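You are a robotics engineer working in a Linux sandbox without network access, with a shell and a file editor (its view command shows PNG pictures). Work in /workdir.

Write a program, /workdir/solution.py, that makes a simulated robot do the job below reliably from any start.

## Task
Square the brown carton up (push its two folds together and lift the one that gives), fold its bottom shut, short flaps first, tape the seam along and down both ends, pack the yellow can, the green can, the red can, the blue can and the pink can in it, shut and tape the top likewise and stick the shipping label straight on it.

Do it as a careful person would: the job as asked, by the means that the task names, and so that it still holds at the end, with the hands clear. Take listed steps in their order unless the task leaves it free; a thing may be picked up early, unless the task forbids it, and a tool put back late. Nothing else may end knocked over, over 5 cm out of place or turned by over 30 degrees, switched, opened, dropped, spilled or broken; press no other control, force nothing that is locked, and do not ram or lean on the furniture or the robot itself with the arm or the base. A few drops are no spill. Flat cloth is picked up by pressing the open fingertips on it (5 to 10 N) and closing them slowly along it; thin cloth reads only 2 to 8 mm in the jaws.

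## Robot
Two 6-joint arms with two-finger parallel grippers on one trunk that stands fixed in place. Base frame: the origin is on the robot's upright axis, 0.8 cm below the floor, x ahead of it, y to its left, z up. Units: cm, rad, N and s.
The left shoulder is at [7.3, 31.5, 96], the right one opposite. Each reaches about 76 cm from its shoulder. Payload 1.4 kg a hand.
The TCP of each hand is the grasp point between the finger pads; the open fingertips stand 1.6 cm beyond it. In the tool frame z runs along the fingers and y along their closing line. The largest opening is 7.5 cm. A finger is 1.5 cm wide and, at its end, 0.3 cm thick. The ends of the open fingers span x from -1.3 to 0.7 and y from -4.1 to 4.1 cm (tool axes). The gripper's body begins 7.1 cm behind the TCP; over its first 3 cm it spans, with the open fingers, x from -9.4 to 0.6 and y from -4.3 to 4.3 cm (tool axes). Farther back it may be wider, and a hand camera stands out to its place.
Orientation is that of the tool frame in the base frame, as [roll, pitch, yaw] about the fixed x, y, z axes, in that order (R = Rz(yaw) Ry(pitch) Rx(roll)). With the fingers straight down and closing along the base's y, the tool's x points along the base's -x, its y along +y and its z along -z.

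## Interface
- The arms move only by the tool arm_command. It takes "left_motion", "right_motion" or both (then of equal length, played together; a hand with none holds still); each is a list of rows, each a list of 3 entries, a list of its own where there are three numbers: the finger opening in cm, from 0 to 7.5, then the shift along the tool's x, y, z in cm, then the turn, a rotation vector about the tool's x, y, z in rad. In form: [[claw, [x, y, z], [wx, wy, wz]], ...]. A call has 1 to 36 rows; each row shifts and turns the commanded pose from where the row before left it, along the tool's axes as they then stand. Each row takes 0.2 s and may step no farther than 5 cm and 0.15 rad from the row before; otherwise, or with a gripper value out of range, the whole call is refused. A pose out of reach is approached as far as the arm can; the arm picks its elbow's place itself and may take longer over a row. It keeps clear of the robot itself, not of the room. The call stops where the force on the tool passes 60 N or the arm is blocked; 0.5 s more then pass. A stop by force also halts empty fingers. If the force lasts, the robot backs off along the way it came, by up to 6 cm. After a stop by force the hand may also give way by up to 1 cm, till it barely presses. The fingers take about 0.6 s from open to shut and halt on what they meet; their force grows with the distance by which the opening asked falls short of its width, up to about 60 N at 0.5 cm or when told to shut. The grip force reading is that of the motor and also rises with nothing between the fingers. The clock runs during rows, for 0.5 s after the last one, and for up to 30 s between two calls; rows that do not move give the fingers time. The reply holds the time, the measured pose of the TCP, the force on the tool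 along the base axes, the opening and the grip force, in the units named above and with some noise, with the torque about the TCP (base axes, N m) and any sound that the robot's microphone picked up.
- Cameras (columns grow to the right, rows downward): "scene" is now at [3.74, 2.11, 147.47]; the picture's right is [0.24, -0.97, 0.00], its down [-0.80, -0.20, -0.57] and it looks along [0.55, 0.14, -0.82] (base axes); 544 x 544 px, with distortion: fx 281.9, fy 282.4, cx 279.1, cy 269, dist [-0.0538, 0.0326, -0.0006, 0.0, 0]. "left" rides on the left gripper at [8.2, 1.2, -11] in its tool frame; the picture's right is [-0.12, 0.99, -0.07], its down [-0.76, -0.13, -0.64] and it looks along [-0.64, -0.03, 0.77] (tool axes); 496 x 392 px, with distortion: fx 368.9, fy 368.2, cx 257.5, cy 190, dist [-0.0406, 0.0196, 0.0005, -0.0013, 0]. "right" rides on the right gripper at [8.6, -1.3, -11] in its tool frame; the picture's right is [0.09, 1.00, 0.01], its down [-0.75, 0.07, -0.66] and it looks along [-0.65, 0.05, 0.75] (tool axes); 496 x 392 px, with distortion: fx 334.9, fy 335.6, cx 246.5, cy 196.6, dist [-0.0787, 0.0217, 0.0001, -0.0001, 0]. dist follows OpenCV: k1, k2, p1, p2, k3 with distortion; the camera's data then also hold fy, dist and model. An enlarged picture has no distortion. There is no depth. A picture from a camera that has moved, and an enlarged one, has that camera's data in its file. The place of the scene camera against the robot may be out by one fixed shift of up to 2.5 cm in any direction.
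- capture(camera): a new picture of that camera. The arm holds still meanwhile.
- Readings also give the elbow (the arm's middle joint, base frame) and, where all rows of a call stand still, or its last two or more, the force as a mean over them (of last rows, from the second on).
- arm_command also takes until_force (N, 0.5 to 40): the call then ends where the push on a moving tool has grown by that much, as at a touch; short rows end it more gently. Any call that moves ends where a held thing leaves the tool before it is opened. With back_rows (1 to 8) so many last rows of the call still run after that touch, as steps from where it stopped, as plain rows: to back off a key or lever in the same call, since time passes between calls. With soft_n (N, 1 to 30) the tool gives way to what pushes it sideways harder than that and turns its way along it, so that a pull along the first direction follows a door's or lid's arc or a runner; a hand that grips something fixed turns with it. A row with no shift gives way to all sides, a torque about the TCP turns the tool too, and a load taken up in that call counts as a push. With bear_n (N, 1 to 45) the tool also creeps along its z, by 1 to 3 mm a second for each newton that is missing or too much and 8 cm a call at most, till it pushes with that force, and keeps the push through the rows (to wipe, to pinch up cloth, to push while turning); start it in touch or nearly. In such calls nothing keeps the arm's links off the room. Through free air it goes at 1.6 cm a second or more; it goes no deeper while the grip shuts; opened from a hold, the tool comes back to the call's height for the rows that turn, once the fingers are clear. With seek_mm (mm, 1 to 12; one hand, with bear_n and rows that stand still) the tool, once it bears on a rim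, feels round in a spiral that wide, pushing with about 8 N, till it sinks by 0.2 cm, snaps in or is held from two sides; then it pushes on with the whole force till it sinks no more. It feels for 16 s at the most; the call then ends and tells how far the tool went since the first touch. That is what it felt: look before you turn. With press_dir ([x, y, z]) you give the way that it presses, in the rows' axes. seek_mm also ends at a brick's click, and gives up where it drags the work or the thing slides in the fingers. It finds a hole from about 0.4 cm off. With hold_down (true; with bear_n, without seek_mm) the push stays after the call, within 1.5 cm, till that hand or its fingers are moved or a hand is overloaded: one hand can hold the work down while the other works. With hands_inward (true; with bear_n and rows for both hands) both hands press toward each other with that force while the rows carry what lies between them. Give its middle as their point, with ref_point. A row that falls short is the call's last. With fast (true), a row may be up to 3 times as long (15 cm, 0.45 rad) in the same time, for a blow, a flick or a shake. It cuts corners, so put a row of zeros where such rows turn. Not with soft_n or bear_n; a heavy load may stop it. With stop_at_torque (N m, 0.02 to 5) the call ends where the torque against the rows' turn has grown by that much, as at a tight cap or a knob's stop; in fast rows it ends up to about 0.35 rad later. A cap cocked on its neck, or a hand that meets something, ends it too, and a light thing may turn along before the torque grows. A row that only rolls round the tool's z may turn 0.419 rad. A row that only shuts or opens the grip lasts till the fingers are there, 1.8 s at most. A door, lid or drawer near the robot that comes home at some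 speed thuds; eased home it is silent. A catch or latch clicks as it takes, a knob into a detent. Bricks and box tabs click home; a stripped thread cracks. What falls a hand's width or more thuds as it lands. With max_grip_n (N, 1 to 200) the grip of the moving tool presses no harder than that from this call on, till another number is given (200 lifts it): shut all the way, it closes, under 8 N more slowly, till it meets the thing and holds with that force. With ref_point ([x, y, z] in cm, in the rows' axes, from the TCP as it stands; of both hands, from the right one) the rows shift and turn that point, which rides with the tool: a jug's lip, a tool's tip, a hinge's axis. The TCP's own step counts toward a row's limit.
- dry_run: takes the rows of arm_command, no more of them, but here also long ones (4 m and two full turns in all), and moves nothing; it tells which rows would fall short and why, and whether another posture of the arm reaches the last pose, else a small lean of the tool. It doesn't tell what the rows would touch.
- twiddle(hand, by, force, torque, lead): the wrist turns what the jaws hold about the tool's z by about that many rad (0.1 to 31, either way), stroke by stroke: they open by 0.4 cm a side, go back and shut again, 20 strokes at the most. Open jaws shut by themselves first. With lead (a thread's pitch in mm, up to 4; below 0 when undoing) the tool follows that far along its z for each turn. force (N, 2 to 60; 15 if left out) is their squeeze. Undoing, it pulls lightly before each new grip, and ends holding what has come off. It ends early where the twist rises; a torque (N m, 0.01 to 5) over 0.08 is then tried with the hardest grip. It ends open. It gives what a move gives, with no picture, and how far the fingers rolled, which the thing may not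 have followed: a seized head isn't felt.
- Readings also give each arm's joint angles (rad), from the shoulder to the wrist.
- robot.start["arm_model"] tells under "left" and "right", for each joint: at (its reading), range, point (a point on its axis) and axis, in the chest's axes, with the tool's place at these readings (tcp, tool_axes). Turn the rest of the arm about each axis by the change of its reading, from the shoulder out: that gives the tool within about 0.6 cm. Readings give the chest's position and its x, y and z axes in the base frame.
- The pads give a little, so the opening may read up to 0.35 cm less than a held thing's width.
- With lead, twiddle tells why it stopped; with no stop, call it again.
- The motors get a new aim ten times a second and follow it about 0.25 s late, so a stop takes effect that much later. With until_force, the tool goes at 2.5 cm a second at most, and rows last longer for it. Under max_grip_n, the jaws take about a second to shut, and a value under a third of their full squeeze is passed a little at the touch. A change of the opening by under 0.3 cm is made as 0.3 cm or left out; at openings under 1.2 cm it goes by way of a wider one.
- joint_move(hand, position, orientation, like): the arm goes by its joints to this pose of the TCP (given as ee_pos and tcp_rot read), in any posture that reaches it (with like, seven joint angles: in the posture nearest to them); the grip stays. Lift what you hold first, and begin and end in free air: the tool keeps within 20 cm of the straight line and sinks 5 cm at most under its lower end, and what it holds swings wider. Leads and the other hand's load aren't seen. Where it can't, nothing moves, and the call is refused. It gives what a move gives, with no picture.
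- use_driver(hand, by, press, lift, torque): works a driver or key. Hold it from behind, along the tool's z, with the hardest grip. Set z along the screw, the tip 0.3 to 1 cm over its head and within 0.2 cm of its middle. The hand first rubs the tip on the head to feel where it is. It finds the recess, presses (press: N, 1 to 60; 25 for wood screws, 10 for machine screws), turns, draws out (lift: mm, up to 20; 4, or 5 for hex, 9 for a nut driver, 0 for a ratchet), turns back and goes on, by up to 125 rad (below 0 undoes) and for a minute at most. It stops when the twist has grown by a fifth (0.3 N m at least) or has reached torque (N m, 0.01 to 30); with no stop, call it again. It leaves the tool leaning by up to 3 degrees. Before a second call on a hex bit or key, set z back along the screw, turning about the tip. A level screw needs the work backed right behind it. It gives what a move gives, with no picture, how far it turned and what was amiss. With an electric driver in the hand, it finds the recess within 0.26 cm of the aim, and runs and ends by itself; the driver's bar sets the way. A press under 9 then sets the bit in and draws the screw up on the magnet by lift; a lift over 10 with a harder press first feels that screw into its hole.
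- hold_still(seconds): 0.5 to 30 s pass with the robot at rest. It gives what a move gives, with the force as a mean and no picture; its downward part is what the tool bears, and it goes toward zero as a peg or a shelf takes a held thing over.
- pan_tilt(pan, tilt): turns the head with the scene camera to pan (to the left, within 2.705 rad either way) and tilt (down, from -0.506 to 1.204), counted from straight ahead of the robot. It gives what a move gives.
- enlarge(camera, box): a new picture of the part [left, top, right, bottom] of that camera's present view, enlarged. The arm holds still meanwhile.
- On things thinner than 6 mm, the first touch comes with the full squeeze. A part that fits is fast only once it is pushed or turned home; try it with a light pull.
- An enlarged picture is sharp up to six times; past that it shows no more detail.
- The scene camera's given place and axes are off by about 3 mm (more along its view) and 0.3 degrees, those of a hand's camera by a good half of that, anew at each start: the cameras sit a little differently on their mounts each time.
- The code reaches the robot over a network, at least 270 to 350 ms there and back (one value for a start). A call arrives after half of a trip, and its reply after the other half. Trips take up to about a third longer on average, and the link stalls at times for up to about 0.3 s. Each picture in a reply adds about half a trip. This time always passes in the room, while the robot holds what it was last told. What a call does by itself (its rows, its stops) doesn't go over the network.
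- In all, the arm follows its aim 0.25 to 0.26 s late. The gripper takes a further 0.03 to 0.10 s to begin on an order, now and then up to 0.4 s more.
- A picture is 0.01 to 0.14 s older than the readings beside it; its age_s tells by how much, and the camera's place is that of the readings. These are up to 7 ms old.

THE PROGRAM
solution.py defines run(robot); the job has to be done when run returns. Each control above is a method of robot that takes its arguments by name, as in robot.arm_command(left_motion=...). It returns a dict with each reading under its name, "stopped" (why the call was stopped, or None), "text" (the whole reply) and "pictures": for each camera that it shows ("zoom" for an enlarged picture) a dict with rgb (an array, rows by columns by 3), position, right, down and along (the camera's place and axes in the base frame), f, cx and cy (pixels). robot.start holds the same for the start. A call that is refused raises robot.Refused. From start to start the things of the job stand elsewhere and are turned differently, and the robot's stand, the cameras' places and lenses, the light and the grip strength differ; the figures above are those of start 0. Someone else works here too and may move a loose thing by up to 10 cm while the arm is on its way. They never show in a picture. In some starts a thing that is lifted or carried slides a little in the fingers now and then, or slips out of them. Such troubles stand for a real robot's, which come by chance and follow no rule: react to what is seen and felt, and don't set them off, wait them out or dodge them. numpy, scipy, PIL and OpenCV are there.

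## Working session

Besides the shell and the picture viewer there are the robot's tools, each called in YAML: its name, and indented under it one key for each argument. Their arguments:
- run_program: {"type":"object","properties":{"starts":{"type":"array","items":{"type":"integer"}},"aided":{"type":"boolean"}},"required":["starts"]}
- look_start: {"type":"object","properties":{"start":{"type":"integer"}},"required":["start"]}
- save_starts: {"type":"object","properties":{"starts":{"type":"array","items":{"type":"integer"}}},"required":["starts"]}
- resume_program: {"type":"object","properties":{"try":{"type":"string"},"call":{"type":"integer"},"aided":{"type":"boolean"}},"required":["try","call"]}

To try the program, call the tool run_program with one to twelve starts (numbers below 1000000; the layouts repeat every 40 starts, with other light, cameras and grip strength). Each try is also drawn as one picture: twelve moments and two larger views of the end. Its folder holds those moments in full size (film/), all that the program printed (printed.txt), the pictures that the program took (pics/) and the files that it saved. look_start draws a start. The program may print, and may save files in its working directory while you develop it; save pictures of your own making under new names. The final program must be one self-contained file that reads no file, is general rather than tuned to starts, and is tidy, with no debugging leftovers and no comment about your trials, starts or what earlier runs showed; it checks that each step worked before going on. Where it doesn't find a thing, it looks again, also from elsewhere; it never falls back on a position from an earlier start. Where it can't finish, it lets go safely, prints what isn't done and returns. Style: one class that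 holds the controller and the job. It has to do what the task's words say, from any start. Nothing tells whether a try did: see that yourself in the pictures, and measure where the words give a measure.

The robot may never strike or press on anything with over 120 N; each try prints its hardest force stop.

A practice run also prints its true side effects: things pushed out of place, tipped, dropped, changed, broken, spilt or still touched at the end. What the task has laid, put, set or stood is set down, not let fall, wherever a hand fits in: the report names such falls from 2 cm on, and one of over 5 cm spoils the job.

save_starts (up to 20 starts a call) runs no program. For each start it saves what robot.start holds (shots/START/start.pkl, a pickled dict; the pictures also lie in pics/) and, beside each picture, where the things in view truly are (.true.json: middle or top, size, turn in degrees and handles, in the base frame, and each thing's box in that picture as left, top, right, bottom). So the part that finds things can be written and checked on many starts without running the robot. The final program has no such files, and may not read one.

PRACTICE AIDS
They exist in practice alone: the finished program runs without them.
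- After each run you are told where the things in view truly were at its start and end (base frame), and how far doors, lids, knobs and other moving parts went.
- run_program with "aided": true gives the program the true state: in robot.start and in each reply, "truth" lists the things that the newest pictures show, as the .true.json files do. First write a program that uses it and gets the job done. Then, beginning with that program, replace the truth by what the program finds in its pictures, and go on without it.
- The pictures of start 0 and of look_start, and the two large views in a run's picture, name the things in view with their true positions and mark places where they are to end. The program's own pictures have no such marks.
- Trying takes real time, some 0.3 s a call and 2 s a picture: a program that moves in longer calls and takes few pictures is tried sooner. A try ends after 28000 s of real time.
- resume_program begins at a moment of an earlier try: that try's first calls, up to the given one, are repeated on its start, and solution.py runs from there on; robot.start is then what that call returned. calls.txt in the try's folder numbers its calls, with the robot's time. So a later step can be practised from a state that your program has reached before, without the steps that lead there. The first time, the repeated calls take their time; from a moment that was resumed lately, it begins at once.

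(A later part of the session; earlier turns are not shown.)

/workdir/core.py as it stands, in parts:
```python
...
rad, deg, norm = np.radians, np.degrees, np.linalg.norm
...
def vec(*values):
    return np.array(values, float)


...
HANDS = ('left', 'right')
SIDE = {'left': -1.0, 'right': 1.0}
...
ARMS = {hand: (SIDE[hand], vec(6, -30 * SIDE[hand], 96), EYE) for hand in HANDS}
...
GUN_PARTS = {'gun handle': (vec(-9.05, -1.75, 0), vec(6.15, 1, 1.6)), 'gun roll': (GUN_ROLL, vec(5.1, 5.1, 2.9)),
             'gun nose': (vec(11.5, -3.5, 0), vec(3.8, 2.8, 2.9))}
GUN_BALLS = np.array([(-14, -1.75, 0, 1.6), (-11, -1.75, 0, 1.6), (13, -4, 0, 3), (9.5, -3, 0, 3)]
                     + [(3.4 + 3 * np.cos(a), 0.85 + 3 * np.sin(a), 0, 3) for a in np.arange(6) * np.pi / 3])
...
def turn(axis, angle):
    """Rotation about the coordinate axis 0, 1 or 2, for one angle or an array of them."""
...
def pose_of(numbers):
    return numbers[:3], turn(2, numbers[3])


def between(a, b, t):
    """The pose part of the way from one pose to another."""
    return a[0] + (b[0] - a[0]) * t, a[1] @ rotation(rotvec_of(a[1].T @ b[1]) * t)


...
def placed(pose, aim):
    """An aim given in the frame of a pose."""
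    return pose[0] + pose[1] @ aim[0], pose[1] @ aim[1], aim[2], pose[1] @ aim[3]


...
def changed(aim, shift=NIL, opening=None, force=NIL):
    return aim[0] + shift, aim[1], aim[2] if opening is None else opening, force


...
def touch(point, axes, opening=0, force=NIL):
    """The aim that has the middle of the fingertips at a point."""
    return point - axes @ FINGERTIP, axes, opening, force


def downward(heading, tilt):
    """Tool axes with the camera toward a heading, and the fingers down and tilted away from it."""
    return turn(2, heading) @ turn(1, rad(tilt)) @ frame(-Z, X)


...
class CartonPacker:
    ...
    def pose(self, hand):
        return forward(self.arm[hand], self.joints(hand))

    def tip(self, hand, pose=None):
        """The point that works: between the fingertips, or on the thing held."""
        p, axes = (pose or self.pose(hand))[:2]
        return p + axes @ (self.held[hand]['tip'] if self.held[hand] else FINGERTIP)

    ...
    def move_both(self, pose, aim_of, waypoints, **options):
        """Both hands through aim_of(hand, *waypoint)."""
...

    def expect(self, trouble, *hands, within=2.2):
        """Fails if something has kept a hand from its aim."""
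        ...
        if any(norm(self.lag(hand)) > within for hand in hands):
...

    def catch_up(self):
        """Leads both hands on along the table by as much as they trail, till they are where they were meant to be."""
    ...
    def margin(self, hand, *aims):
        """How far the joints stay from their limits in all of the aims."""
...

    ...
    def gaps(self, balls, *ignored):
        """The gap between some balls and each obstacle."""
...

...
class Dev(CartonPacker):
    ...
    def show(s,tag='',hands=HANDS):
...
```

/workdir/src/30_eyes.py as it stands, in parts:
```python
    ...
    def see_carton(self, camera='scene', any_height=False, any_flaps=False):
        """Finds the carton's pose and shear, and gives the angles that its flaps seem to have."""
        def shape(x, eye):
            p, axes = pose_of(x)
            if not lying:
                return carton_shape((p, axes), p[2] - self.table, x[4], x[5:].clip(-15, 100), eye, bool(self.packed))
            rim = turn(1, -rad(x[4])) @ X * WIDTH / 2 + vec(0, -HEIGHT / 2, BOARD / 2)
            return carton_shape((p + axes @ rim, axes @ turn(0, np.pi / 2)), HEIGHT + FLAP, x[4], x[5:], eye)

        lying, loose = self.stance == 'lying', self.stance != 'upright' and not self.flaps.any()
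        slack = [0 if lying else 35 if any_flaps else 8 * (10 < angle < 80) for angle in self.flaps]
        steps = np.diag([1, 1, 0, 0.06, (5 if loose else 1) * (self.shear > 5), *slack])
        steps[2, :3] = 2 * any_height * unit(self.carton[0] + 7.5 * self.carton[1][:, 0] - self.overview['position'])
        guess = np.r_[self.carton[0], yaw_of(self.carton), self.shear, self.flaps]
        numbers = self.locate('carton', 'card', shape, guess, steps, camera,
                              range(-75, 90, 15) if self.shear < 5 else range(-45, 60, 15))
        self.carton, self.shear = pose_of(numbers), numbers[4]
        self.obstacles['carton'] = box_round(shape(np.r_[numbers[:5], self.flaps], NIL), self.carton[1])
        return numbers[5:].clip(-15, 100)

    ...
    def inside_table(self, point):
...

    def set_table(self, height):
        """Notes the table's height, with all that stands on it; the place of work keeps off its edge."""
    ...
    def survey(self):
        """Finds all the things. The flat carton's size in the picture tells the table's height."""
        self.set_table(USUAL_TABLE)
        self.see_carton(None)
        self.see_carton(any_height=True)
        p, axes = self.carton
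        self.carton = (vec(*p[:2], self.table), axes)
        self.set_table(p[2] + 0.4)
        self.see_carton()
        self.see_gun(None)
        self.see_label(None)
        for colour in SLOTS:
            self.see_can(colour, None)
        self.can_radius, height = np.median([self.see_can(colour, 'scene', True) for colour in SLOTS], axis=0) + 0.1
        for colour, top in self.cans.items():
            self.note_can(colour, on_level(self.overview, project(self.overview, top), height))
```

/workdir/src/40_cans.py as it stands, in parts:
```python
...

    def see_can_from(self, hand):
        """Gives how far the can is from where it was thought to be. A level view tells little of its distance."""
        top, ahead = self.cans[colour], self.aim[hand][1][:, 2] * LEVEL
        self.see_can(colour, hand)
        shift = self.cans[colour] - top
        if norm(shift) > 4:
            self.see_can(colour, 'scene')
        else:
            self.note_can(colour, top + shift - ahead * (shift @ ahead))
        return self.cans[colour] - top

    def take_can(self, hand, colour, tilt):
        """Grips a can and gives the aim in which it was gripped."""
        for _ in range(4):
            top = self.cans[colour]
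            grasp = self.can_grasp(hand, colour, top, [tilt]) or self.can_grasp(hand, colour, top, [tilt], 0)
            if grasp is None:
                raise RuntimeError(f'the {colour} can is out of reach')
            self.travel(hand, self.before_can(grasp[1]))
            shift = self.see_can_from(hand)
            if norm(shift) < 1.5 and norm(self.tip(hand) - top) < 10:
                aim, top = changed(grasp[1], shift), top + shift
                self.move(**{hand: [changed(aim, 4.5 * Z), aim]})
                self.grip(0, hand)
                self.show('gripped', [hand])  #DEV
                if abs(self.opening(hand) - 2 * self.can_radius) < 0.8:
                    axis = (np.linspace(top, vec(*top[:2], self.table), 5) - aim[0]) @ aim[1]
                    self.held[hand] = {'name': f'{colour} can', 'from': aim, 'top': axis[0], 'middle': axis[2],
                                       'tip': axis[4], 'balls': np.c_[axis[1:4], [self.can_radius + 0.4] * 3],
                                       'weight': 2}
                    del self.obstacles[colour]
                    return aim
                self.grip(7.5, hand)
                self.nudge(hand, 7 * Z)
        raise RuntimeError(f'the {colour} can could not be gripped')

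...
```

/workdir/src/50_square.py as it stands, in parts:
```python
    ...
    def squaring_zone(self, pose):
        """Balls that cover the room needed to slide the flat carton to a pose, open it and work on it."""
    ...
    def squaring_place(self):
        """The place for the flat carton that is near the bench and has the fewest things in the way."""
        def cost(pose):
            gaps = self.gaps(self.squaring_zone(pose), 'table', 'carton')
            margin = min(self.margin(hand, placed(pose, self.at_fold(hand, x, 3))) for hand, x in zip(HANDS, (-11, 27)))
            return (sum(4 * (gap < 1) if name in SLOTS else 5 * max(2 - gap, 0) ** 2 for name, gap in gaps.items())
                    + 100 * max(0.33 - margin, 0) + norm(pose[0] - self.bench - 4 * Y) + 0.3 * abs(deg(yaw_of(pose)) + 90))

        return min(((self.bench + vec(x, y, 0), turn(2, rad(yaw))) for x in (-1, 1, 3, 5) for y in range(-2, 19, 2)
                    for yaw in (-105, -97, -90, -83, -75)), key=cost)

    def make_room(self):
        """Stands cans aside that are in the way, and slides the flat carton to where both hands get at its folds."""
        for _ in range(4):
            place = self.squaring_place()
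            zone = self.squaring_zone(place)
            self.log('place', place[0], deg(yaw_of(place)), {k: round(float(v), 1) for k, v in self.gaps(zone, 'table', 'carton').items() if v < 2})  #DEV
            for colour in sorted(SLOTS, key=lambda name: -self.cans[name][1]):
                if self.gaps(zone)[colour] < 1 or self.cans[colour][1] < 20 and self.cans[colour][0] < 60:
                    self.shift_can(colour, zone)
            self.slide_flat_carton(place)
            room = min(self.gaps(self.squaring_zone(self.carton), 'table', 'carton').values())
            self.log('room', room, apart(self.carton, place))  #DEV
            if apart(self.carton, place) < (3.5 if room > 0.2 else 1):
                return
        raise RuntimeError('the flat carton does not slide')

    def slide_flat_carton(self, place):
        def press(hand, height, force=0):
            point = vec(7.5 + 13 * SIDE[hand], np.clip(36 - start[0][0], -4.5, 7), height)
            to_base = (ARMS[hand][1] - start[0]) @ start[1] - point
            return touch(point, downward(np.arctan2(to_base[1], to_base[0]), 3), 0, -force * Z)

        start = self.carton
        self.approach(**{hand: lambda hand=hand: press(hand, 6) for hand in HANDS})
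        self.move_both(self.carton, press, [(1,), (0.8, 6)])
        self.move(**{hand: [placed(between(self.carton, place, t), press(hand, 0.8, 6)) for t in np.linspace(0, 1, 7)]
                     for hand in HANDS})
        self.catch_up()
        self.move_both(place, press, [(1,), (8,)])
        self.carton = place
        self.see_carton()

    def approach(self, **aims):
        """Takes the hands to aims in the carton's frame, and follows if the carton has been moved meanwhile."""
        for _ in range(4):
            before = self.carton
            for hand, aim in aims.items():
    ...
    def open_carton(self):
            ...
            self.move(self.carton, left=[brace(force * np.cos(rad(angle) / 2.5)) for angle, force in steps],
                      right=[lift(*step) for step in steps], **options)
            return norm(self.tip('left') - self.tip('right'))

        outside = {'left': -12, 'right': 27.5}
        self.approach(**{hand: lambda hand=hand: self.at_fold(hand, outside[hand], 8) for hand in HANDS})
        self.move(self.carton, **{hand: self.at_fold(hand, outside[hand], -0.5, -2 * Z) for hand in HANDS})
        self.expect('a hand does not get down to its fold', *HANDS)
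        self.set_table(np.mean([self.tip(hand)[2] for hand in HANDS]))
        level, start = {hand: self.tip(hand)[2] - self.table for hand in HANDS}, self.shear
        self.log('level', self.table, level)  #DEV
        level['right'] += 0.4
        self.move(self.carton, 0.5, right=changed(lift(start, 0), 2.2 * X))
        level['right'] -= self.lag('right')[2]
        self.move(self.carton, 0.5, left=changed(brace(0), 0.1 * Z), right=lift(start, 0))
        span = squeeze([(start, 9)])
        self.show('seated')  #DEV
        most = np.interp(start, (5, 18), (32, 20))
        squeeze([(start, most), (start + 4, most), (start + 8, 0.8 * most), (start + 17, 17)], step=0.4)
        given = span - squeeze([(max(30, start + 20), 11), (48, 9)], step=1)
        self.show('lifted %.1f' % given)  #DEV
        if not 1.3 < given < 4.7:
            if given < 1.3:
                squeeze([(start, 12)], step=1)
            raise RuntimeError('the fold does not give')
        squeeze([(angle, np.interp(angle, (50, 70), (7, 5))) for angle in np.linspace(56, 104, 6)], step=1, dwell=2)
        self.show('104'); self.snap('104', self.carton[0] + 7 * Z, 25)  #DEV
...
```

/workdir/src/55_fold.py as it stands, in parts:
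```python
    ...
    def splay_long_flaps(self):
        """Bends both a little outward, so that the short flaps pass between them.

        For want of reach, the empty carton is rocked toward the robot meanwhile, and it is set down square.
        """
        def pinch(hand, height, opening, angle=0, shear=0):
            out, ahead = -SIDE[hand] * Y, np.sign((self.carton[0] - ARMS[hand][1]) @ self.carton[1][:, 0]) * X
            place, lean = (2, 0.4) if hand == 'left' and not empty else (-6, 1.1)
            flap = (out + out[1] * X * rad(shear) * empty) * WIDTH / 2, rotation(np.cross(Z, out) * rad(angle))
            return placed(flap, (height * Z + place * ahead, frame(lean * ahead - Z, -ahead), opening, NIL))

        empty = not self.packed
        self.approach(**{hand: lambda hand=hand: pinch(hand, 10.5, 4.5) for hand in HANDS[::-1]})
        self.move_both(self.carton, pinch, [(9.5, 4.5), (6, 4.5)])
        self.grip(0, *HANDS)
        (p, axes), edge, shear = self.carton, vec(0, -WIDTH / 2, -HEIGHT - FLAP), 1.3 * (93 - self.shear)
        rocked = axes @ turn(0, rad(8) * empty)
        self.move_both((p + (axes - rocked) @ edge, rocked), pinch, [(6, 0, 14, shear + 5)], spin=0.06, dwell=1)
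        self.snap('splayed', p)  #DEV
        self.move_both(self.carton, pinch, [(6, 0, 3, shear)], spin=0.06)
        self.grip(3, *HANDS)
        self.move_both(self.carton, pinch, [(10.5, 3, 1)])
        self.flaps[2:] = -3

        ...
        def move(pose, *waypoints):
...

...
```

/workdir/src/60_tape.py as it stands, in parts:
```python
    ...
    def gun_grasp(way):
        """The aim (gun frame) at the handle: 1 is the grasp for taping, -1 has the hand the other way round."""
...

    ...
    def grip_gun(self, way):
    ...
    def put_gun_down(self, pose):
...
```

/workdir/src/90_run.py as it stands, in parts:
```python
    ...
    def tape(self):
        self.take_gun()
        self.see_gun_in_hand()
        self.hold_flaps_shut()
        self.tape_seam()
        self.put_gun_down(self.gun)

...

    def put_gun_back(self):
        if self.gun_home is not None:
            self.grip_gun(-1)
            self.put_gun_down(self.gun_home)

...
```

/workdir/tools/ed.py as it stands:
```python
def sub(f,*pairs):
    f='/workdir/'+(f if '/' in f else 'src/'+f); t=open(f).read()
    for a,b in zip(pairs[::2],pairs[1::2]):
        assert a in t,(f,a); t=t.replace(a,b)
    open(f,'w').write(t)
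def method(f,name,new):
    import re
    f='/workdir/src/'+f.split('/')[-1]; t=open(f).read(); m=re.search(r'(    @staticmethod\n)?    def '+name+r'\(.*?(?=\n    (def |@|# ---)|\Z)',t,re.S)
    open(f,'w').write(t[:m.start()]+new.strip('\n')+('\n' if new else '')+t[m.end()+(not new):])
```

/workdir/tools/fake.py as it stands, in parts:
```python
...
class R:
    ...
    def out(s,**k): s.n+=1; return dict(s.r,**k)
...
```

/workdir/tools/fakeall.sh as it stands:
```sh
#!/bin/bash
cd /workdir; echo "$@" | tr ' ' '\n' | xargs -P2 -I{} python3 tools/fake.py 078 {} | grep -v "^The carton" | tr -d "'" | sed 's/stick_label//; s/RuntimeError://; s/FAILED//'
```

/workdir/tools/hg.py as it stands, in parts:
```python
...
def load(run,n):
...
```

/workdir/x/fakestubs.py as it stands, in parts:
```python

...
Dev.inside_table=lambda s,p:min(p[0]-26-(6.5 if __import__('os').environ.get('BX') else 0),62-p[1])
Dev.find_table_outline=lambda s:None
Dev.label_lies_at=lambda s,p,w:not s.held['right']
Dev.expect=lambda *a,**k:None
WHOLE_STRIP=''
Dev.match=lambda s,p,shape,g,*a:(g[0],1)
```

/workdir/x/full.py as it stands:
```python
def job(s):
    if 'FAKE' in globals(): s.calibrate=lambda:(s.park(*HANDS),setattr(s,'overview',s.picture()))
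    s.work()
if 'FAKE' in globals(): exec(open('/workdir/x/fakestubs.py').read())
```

```bash
cd /workdir && cat src/helpers.py; grep -n "def " src/00_head.py src/shapes.py
```

```text
def plan_view(picture, middle, axes, half, density):
    """The picture laid on the plane of the first two axes; columns run along the first, rows along the second."""
    a, b = (np.arange(-round(h * density), round(h * density) + 1) / density for h in half)
    pixels = project(picture, middle + a[None, :, None] * axes[:, 0] + b[:, None, None] * axes[:, 1])
    return cv2.remap(picture['rgb'], pixels.astype(np.float32), None, cv2.INTER_LINEAR)


def opened(mask, size):
    """The mask without what is thinner than size."""
    disc = cv2.getStructuringElement(cv2.MORPH_ELLIPSE, (size, size))
    return cv2.morphologyEx(mask.astype(np.uint8), cv2.MORPH_OPEN, disc)


def blobs(mask):
    """The pixels of each connected part of a mask, the largest first."""
    count, parts, stats, _ = cv2.connectedComponentsWithStats(mask.astype(np.uint8))
    return [np.argwhere(parts == i)[:, ::-1] for i in sorted(range(1, count), key=lambda i: -stats[i, 4])]


def yaw_of(pose):
    return np.arctan2(pose[1][1, 0], pose[1][0, 0])


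def pose_of(numbers):
    return numbers[:3], turn(2, numbers[3])


def between(a, b, t):
    """The pose part of the way from one pose to another."""
    return a[0] + (b[0] - a[0]) * t, a[1] @ rotation(rotvec_of(a[1].T @ b[1]) * t)


def apart(a, b):
    """How far two poses are from each other; a turn counts as it moves a point 10 cm out."""
    return norm(a[0] - b[0]) + 10 * norm(a[1][:, 0] - b[1][:, 0])


def placed(pose, aim):
    """An aim given in the frame of a pose."""
    return pose[0] + pose[1] @ aim[0], pose[1] @ aim[1], aim[2], pose[1] @ aim[3]


def undone(pose):
    """The base frame as seen from a pose."""
    return -pose[0] @ pose[1], pose[1].T


def changed(aim, shift=NIL, opening=None, force=NIL):
    return aim[0] + shift, aim[1], aim[2] if opening is None else opening, force


def pressing(aim, force):
    return changed(aim, force=-force * Z)


def touch(point, axes, opening=0, force=NIL):
    """The aim that has the middle of the fingertips at a point."""
    return point - axes @ FINGERTIP, axes, opening, force


def downward(heading, tilt):
    """Tool axes with the camera toward a heading, and the fingers down and tilted away from it."""
    return turn(2, heading) @ turn(1, rad(tilt)) @ frame(-Z, X)


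def on_flap(out, ahead, angle, radius, force=0, opening=0, tilt=20, shift=NIL):
    """The aim (carton frame) with the outer finger's tip on the outer face of the flap on the side out.

    The hand tilts outward; along the hinge the fingers lean by ahead, with the camera behind them.
    They close once the flap has passed under the inner one.
    """
    opening *= angle + tilt < 120
    hinge = out * LENGTH / 2 - 0.3 * Z if out[0] else out * WIDTH / 2
    flap, hand = (rotation(np.cross(out, Z) * rad(a)) for a in (angle, -tilt))
    point = hinge + flap @ (radius * Z + 0.2 * out) - hand @ out * opening / 2 + shift
    return touch(point, frame(hand @ -Z + ahead, -ahead), opening, -force * flap @ out)
src/00_head.py:23:def vec(*values):
src/00_head.py:47:def unit(v):
src/00_head.py:51:def rotation(rotvec):
src/00_head.py:55:def rotvec_of(matrix):
src/00_head.py:59:def turn(axis, angle):
src/00_head.py:70:def frame(z, x):
src/00_head.py:77:def links(arm, q):
src/00_head.py:90:def forward(arm, q):
src/00_head.py:94:def inverse(arm, p, axes):
src/00_head.py:111:def jacobian(arm, q, point):
src/00_head.py:119:def hand_balls(opening):
src/00_head.py:128:def arm_balls(arm, postures, balls):
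src/00_head.py:136:def box_gap(points, box):
src/00_head.py:142:def project(picture, points):
src/00_head.py:150:def rays(picture, pixels):
src/00_head.py:159:def on_level(picture, pixels, height):
src/00_head.py:165:def fit(errors, x, tolerances):
src/00_head.py:181:    def __init__(self, robot):
src/shapes.py:3:def corners(box):
src/shapes.py:7:def drum(*rings):
src/shapes.py:12:def laid(pose, parts):
src/shapes.py:17:def box_round(shape, axes):
src/shapes.py:22:def drawn(picture, shape):
src/shapes.py:32:def carton_shape(pose, depth, shear, flaps, eye, filled=False):
src/shapes.py:49:def can_shape(top, axis, radius, height, colour, eye):
src/shapes.py:55:def gun_shape(pose):
src/shapes.py:64:def label_shape(pose):
src/shapes.py:69:def likeness(tints, look):
src/shapes.py:76:def around(guess, reach, step):
src/shapes.py:82:def climb(score, count):
```

```bash
cd /workdir && cat > /tmp/e.py <<'EOF'
import sys; sys.path.insert(0,'tools')
from ed import *
F='src/50_square.py'
method(F,'slide_flat_carton','''    def slide_flat_carton(self, place):
        def press(hand, height, force=0):
            point = vec(7.5 + 13 * SIDE[hand], np.clip(36 - start[0][0], -4.5, 7), height)
            to_base = (ARMS[hand][1] - start[0]) @ start[1] - point
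            return touch(point, downward(np.arctan2(to_base[1], to_base[0]), 3), 0, -force * Z)

        def drag(hand):
            way = [placed(between(self.carton, place, t), press(hand, 0.8, 6)) for t in np.linspace(0, 1, 7)]
            pull = way[-1][0] - way[0][0]
            return [changed(aim, force=aim[3] + pull / max(norm(pull) / 3, 1)) for aim in way]

        start = self.carton
        self.approach(**{hand: partial(press, hand, 6) for hand in HANDS})
        self.move_both(self.carton, press, [(1,), (0.8, 6)])
        self.move(**{hand: drag(hand) for hand in HANDS})
        self.catch_up()
        self.move_both(place, press, [(1,), (8,)])
        self.carton = place
        self.see_carton()
''')
sub(F,"for y in range(-2, 19, 2)","for y in range(-2, 23, 2)",
'''            place = self.squaring_place()
            zone = self.squaring_zone(place)
''','''            place = self.squaring_place()
            if min(self.gaps(self.squaring_zone(place))[part] for part in GUN_PARTS) < 0.3 and not self.gun_home:
                self.lay_gun_aside()
                place = self.squaring_place()
            zone = self.squaring_zone(place)
''','''"""Stands cans aside that are in the way, and slides''','''"""Puts aside what is in the way, and slides''',
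'''        self.set_table(np.mean([self.tip(hand)[2] for hand in HANDS]))
''','''        if abs(self.tip('left')[2] - self.tip('right')[2]) > 0.7:
            raise RuntimeError('a hand has come down on something')
        self.set_table(np.mean([self.tip(hand)[2] for hand in HANDS]))
''','''        self.show('seated')  #DEV
''','''        self.show('seated')  #DEV
        self.expect('the fingers miss the folds', *HANDS, within=1.8)
''')
sub('src/30_eyes.py',"self.set_table(p[2] + 0.4)","self.set_table(p[2] + 0.85)","self.stance != 'upright' and not self.flaps.any()","self.stance != 'upright' and self.flaps.max() < 45",
"self.carton, self.shear = pose_of(numbers), numbers[4]","self.carton, self.shear = pose_of(numbers), max(numbers[4], 2)")
sub('src/55_fold.py',"(out + out[1] * X * rad(shear) * empty)","(out - out[1] * X * rad(shear) * empty)","1.3 * (93 - self.shear)","1.1 * (93 - self.shear)")
F='src/60_tape.py'
method(F,'take_gun','''    def way_to_grip_gun(self, pose):
        return 1 if self.margin('right', placed(pose, self.gun_grasp(1))) > -0.15 else -1

    def room_for_gun(self, pose):
        """How far it would lie from the other things and from the table's edge."""
        balls = pose[0] + GUN_BALLS[:, :3] @ pose[1].T, GUN_BALLS[:, 3]
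        return min(3, *self.gaps(balls, 'table', *GUN_PARTS).values(), *[self.inside_table(p) - 2 for p in balls[0]])

    def lay_gun_aside(self):
        """Lays it well to the right of the work, pointing the way that suits taping."""
        def cost(pose):
            return (norm(pose[0] - self.gun[0]) + 1.5 * pose[0][1] - 30 * self.room_for_gun(pose)
                    + 300 * max(0.25 - self.margin('right', placed(pose, self.gun_grasp(1))), 0))

        self.grip_gun(self.way_to_grip_gun(self.gun))
        self.gun_home = self.gun_home or self.gun
        places = product(range(28, 50, 3), range(-46, -29, 3), (-80, -95))
        self.put_gun_down(min(((vec(x, y, self.gun[0][2]), turn(2, rad(yaw))) for x, y, yaw in places), key=cost))

    def put_gun_back(self):
        """Lays it where it was found, or just beside that if the carton stands too close."""
        if self.gun_home:
            self.grip_gun(self.way_to_grip_gun(self.gun_home))
            (x, y, _), axes = self.gun_home
            poses = [(vec(x, y - shift, self.gun[0][2]), axes) for shift in (0, 1.5, 3)]
            self.put_gun_down(max(poses, key=self.room_for_gun))

    def take_gun(self):
        if self.way_to_grip_gun(self.gun) < 0:
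            self.lay_gun_aside()
        self.grip_gun(1)
''')
method('src/90_run.py','put_gun_back','')
EOF
python3 /tmp/e.py; python3 tools/b.py x/full.py; BX=1 tools/fakeall.sh 16 25 | cut -c1-300; sed -n 1,200p tools/fake.py | cut -c1-220
```

```text
25 {} ["[19]  NameError: name colour is not defined"] lay_carton_open  t 4.5
16 {} ["[197]  NameError: name colour is not defined"] pack_can yellow t 379.2
#!/usr/bin/env python3
# kinematic pre-check of the dev build: fake.py [run dir with pictures]; scene pictures are re-projections of that run's last scene picture
import os,sys,glob,shutil
os.environ['OMP_NUM_THREADS']='1'
W='/tmp/fk'+''.join(sys.argv[2:3]); shutil.rmtree(W,True); os.makedirs(W); os.chdir(W)
G={'FAKE':True}; exec(open('/workdir/solution.py').read(),G); globals().update(G)
src=sys.argv[1] if len(sys.argv)>1 else '065_start18'; f=sorted(glob.glob(f'/workdir/runs/{src}*/p*s.jpg') or glob.glob('/workdir/runs/065_start18/p*s.jpg'))[-1]
C=pickle.load(open(f[:-4]+'.pkl','rb')); C['rgb']=cv2.imread(f)[...,::-1].copy(); TR=list({t['name']:t for g in sorted(glob.glob(f'/workdir/runs/{src}*/truth*')) if not STATE or int(g[-8:-5])<=STATE['n']+1 for t in json.
LAY=int(sys.argv[2]) if len(sys.argv)>2 else None; WORST={}
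if LAY is not None:
    T={'shipping label':{'name':'shipping label','centre':[64,-30,0],'yaw':-90,'foot_top_z':0},'red tape gun':{'name':'red tape gun','centre':[34,-42,0],'yaw':-90}}
    for g in [g for d in glob.glob('/workdir/runs/*start*') if int(d.split('start')[1])%40==LAY and int(d.split('/')[-1][:3])>83 and os.path.exists(d+'/sights.pkl') for g in sorted(glob.glob(d+'/truth*'))[:1]]: T|={t['na
    T|={t['name']:t for g in glob.glob(f'/workdir/shots/{LAY}/pics/*.true.json') for t in json.load(open(g))['things']}
    can=[t for n,t in T.items() if n.endswith(' can')][0]; z=can['foot_top_z'][0]; T['shipping label']['centre'][2]=z+7.5; T['red tape gun']['centre'][2]=z+2.9
    for i,c in enumerate(SLOTS): T.setdefault(c+' can',dict(can,name=c+' can',centre=[26+8*i,58,z+4]))
    TR=list(T.values())
TRUNK=[(vec(0, 0, 81.5), EYE, vec(16.2, 45, 3))]+TRUNK[1:]
raw=lambda c:dict(rgb=c['rgb'],position=c['position'],right=c['axes'][:,0],along=c['axes'][:,2],f=c['focus'][0],fy=c['focus'][1],cx=c['centre'][0],cy=c['centre'][1],dist=c['k'])
class R:
    class Refused(Exception): pass
    AQ=[]
    def __init__(s):
        s.start=dict(STATE['reading']) if STATE else pickle.load(open('/workdir/shots/18/start.pkl','rb')); s.r=dict(s.start,stopped=None,text='',truth=TR); s.n=STATE['n'] if STATE else 0
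        s.c=dict(STATE['commanded']) if STATE else {h:(vec(*s.r[h+'_ee_pos']),Rotation.from_euler('xyz',s.r[h+'_tcp_rot']).as_matrix()) for h in HANDS}
    def out(s,**k): s.n+=1; return dict(s.r,**k)
    def arm_command(s,**kw):
        n=len(next(v for k,v in kw.items() if 'motion' in k)); out=[]; AQ=s.AQ; s.AQ=[]; assert 0<n<=36; s.r['t']+=0.2*n+0.85
        for i in range(n):
            Q=[]; m=[]
            for h in HANDS:
                if h+'_motion' in kw:
                    w,d,o=kw[h+'_motion'][i]; p,A=s.c[h]; s.c[h]=(p+A@d,A@rotation(o)); s.r[h+'_opening']=w; assert 0<=w<=7.5,w
                q,mm=inverse(ARMS[h],*s.c[h]); m.append(mm); Q.append(arm_balls(ARMS[h],q[None],hand_balls(s.r[h+'_opening'])))
            g=norm(Q[0][0][0][:,None]-Q[1][0][0],axis=-1)-Q[0][1][:,None]-Q[1][1]
            out.append((g.min(),min((box_gap(P,b)-r).min() for P,r in Q for b in TRUNK),*m,*np.unravel_index(g.argmin(),g.shape)))
        out=np.array(out)
        D=s.dev; st=[f for f in traceback.extract_stack() if f.name not in('move','play','call','arm_command','move_both','nudge','grip','travel','roll','approach','park','stroke','crease','catch_up')][-1]
        if LAY is not None:
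            for k,v,lim in (('lean',-round(D.leant),-24 if 'gun' in st.name else -9),('hands',out[:,0].min(),-0.6 if 'bottom_long' in st.name else 0),('body',out[:,1].min(),0.3),('mL',out[:,2].min(),0.015),('mR',out[:,3]
                if v<lim and st.name in os.environ.get('V','').split(): print('  ',st.name,open('/workdir/solution.py').readlines()[st.lineno-1].strip()[:60],k,round(float(v),2),out[out[:,0].argmin(),4:] if k=='hands' el
                if v<lim: WORST[st.name+':'+k]=min(WORST.get(st.name+':'+k,9),round(float(v),2))
        elif out[:,:2].min()<0.7 or out[:,2:4].min()<0.06: print(s.n+1,[f'{f.name}:{f.lineno}' for f in traceback.extract_stack()][3:-3],'gap,body,margins',out[:,:4].min(0),'pair',out[out[:,0].argmin(),4:],'rows',out[:,:
        D=s.dev; names=' '.join(f.name for f in traceback.extract_stack())
        for h in HANDS:
            if s.r[h+'_opening']==0: s.r[h+'_opening']=2*D.can_radius if '_can' in names and 'turn_carton' not in names and (h=='left' or 'shift_can' in names) else 2.17 if h=='right' and('gun' in names or 'tape' in name
        for h in HANDS:
            p,A=forward(ARMS[h],D.posture[h]-D.joint_error(h,D.posture[h]-D.joint_offset[h])); s.r[h+'_ee_pos']=p.tolist(); s.r[h+'_tcp_rot']=Rotation.from_matrix(A).as_euler('xyz').tolist()
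        return s.out(text='heard: snap' if 'tape_seam' in names else '')
    def capture(s,camera): return s.out(pictures={camera:raw(C)})
    def enlarge(s,camera,box):
        k=544/(box[2]-box[0]); c=dict(C,rgb=cv2.resize(C['rgb'][box[1]:box[3],box[0]:box[2]],(544,544),interpolation=cv2.INTER_CUBIC),focus=C['focus']*k,centre=(C['centre']+.5-box[:2])*k-.5)
        return s.out(pictures={'zoom':raw(c)})
    def joint_move(s,hand,position,orientation): s.c[hand]=(vec(*position),Rotation.from_euler('xyz',orientation).as_matrix()); return s.out()
    def __getattr__(s,k): return lambda **kw:s.out()
ini=Dev.__init__
def init(s,r,st): r.dev=s; ini(s,r,st)
Dev.__init__=init; Dev.show=Dev.tell=Dev.dump=lambda *a,**k:None; Dev.picture=CartonPacker.picture
le=Dev.lead
def lead(s,h,a):
    r=le(s,h,a); s.robot.AQ.append(arm_balls(s.arm[h],s.posture[h][None],hand_balls(a[2]))); return r
Dev.lead=lead
ro=Dev.roll
def roll(s,*w,**k):
    x,z=ro(s,*w,**k); return (10.6 if x>10.7 and z<0 else 8.5 if x>10 and z>0.5 else x),(0.9 if z>0 and x>-11.7 else -0.5 if z>0 else z)
Dev.roll=roll
G['run'](R())
if LAY is not None: print(LAY,WORST,[l.strip()[-110:] for l in open('log.txt') if 'FAILED' in l or 'TROUBLE' in l][:2],[l.split('POINT')[1].strip() for l in open('log.txt') if 'POINT' in l][-2]); sys.exit()
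print(''.join(l[:900] for l in open('log.txt') if 'FAILED' in l or 'UNREACH' in l or 'POINT end' in l))
```

```bash
cd /workdir && sed -i 's/def see_can_from(self, hand):/def see_can_from(self, hand, colour):/; s/self.see_can_from(hand)/self.see_can_from(hand, colour)/' src/40_cans.py && python3 - <<'EOF'
import sys; sys.path.insert(0,'tools')
from ed import *
sub('x/fakestubs.py','''Dev.find_table_outline=lambda s:None
''','''Dev.find_table_outline=lambda s:None
import glob,sys
for _d in sorted(glob.glob('/workdir/runs/*start*'))[::-1]:
    _f=sorted(glob.glob(_d+'/state_[12]??.pkl'))
    if len(sys.argv)>2 and int(_d.split('start')[1])%40==int(sys.argv[2]) and int(_d.split('/')[-1][:3])>86 and _f:
        _S=pickle.load(open(_f[0],'rb')); del Dev.inside_table
        Dev.find_table_outline=lambda s:(setattr(s,'table_outline',_S['table_outline']),s.obstacles.update(leaflet=_S['obstacles']['leaflet']))
        break
''')
EOF
python3 tools/b.py x/full.py; cat > tools/fa.sh <<'EOF'
#!/bin/bash
cd /workdir; tools/fakeall.sh "$@" | sed 's/,\? \?fold_first_top_long_flap:hands: -0.[0-9]*//' | grep -v "^[0-9]* {} \[\]\|^Trying\|^Stopped" | cut -c1-240 | head -16
EOF
chmod +x tools/fa.sh; tools/fakeall.sh 16 25 | cut -c1-300
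```

```text
16 {fold_first_top_long_flap:hands: -0.66, lay_label:hands: -0.07} [] press_label  t 888.05
25 {fold_first_top_long_flap:hands: -0.73} [] press_label  t 895.3
```

```bash
cd /workdir; tools/fa.sh $(seq 0 39)
```

```text
1 {take_can:body: -0.69} [] press_label  t 867.75
2 {put_gun_down:pink: -1.24, slide_flat_carton:lean: -22.0, slide_flat_carton:body: -0.01} [] press_label  t 971.9
16 {, lay_label:hands: -0.07} [] press_label  t 888.05
30 {} [[200] TROUBLE there is no free spot for the yellow can, [210] TROUBLE there is no free spot for the yellow can] pack_can yellow t 413.6
```

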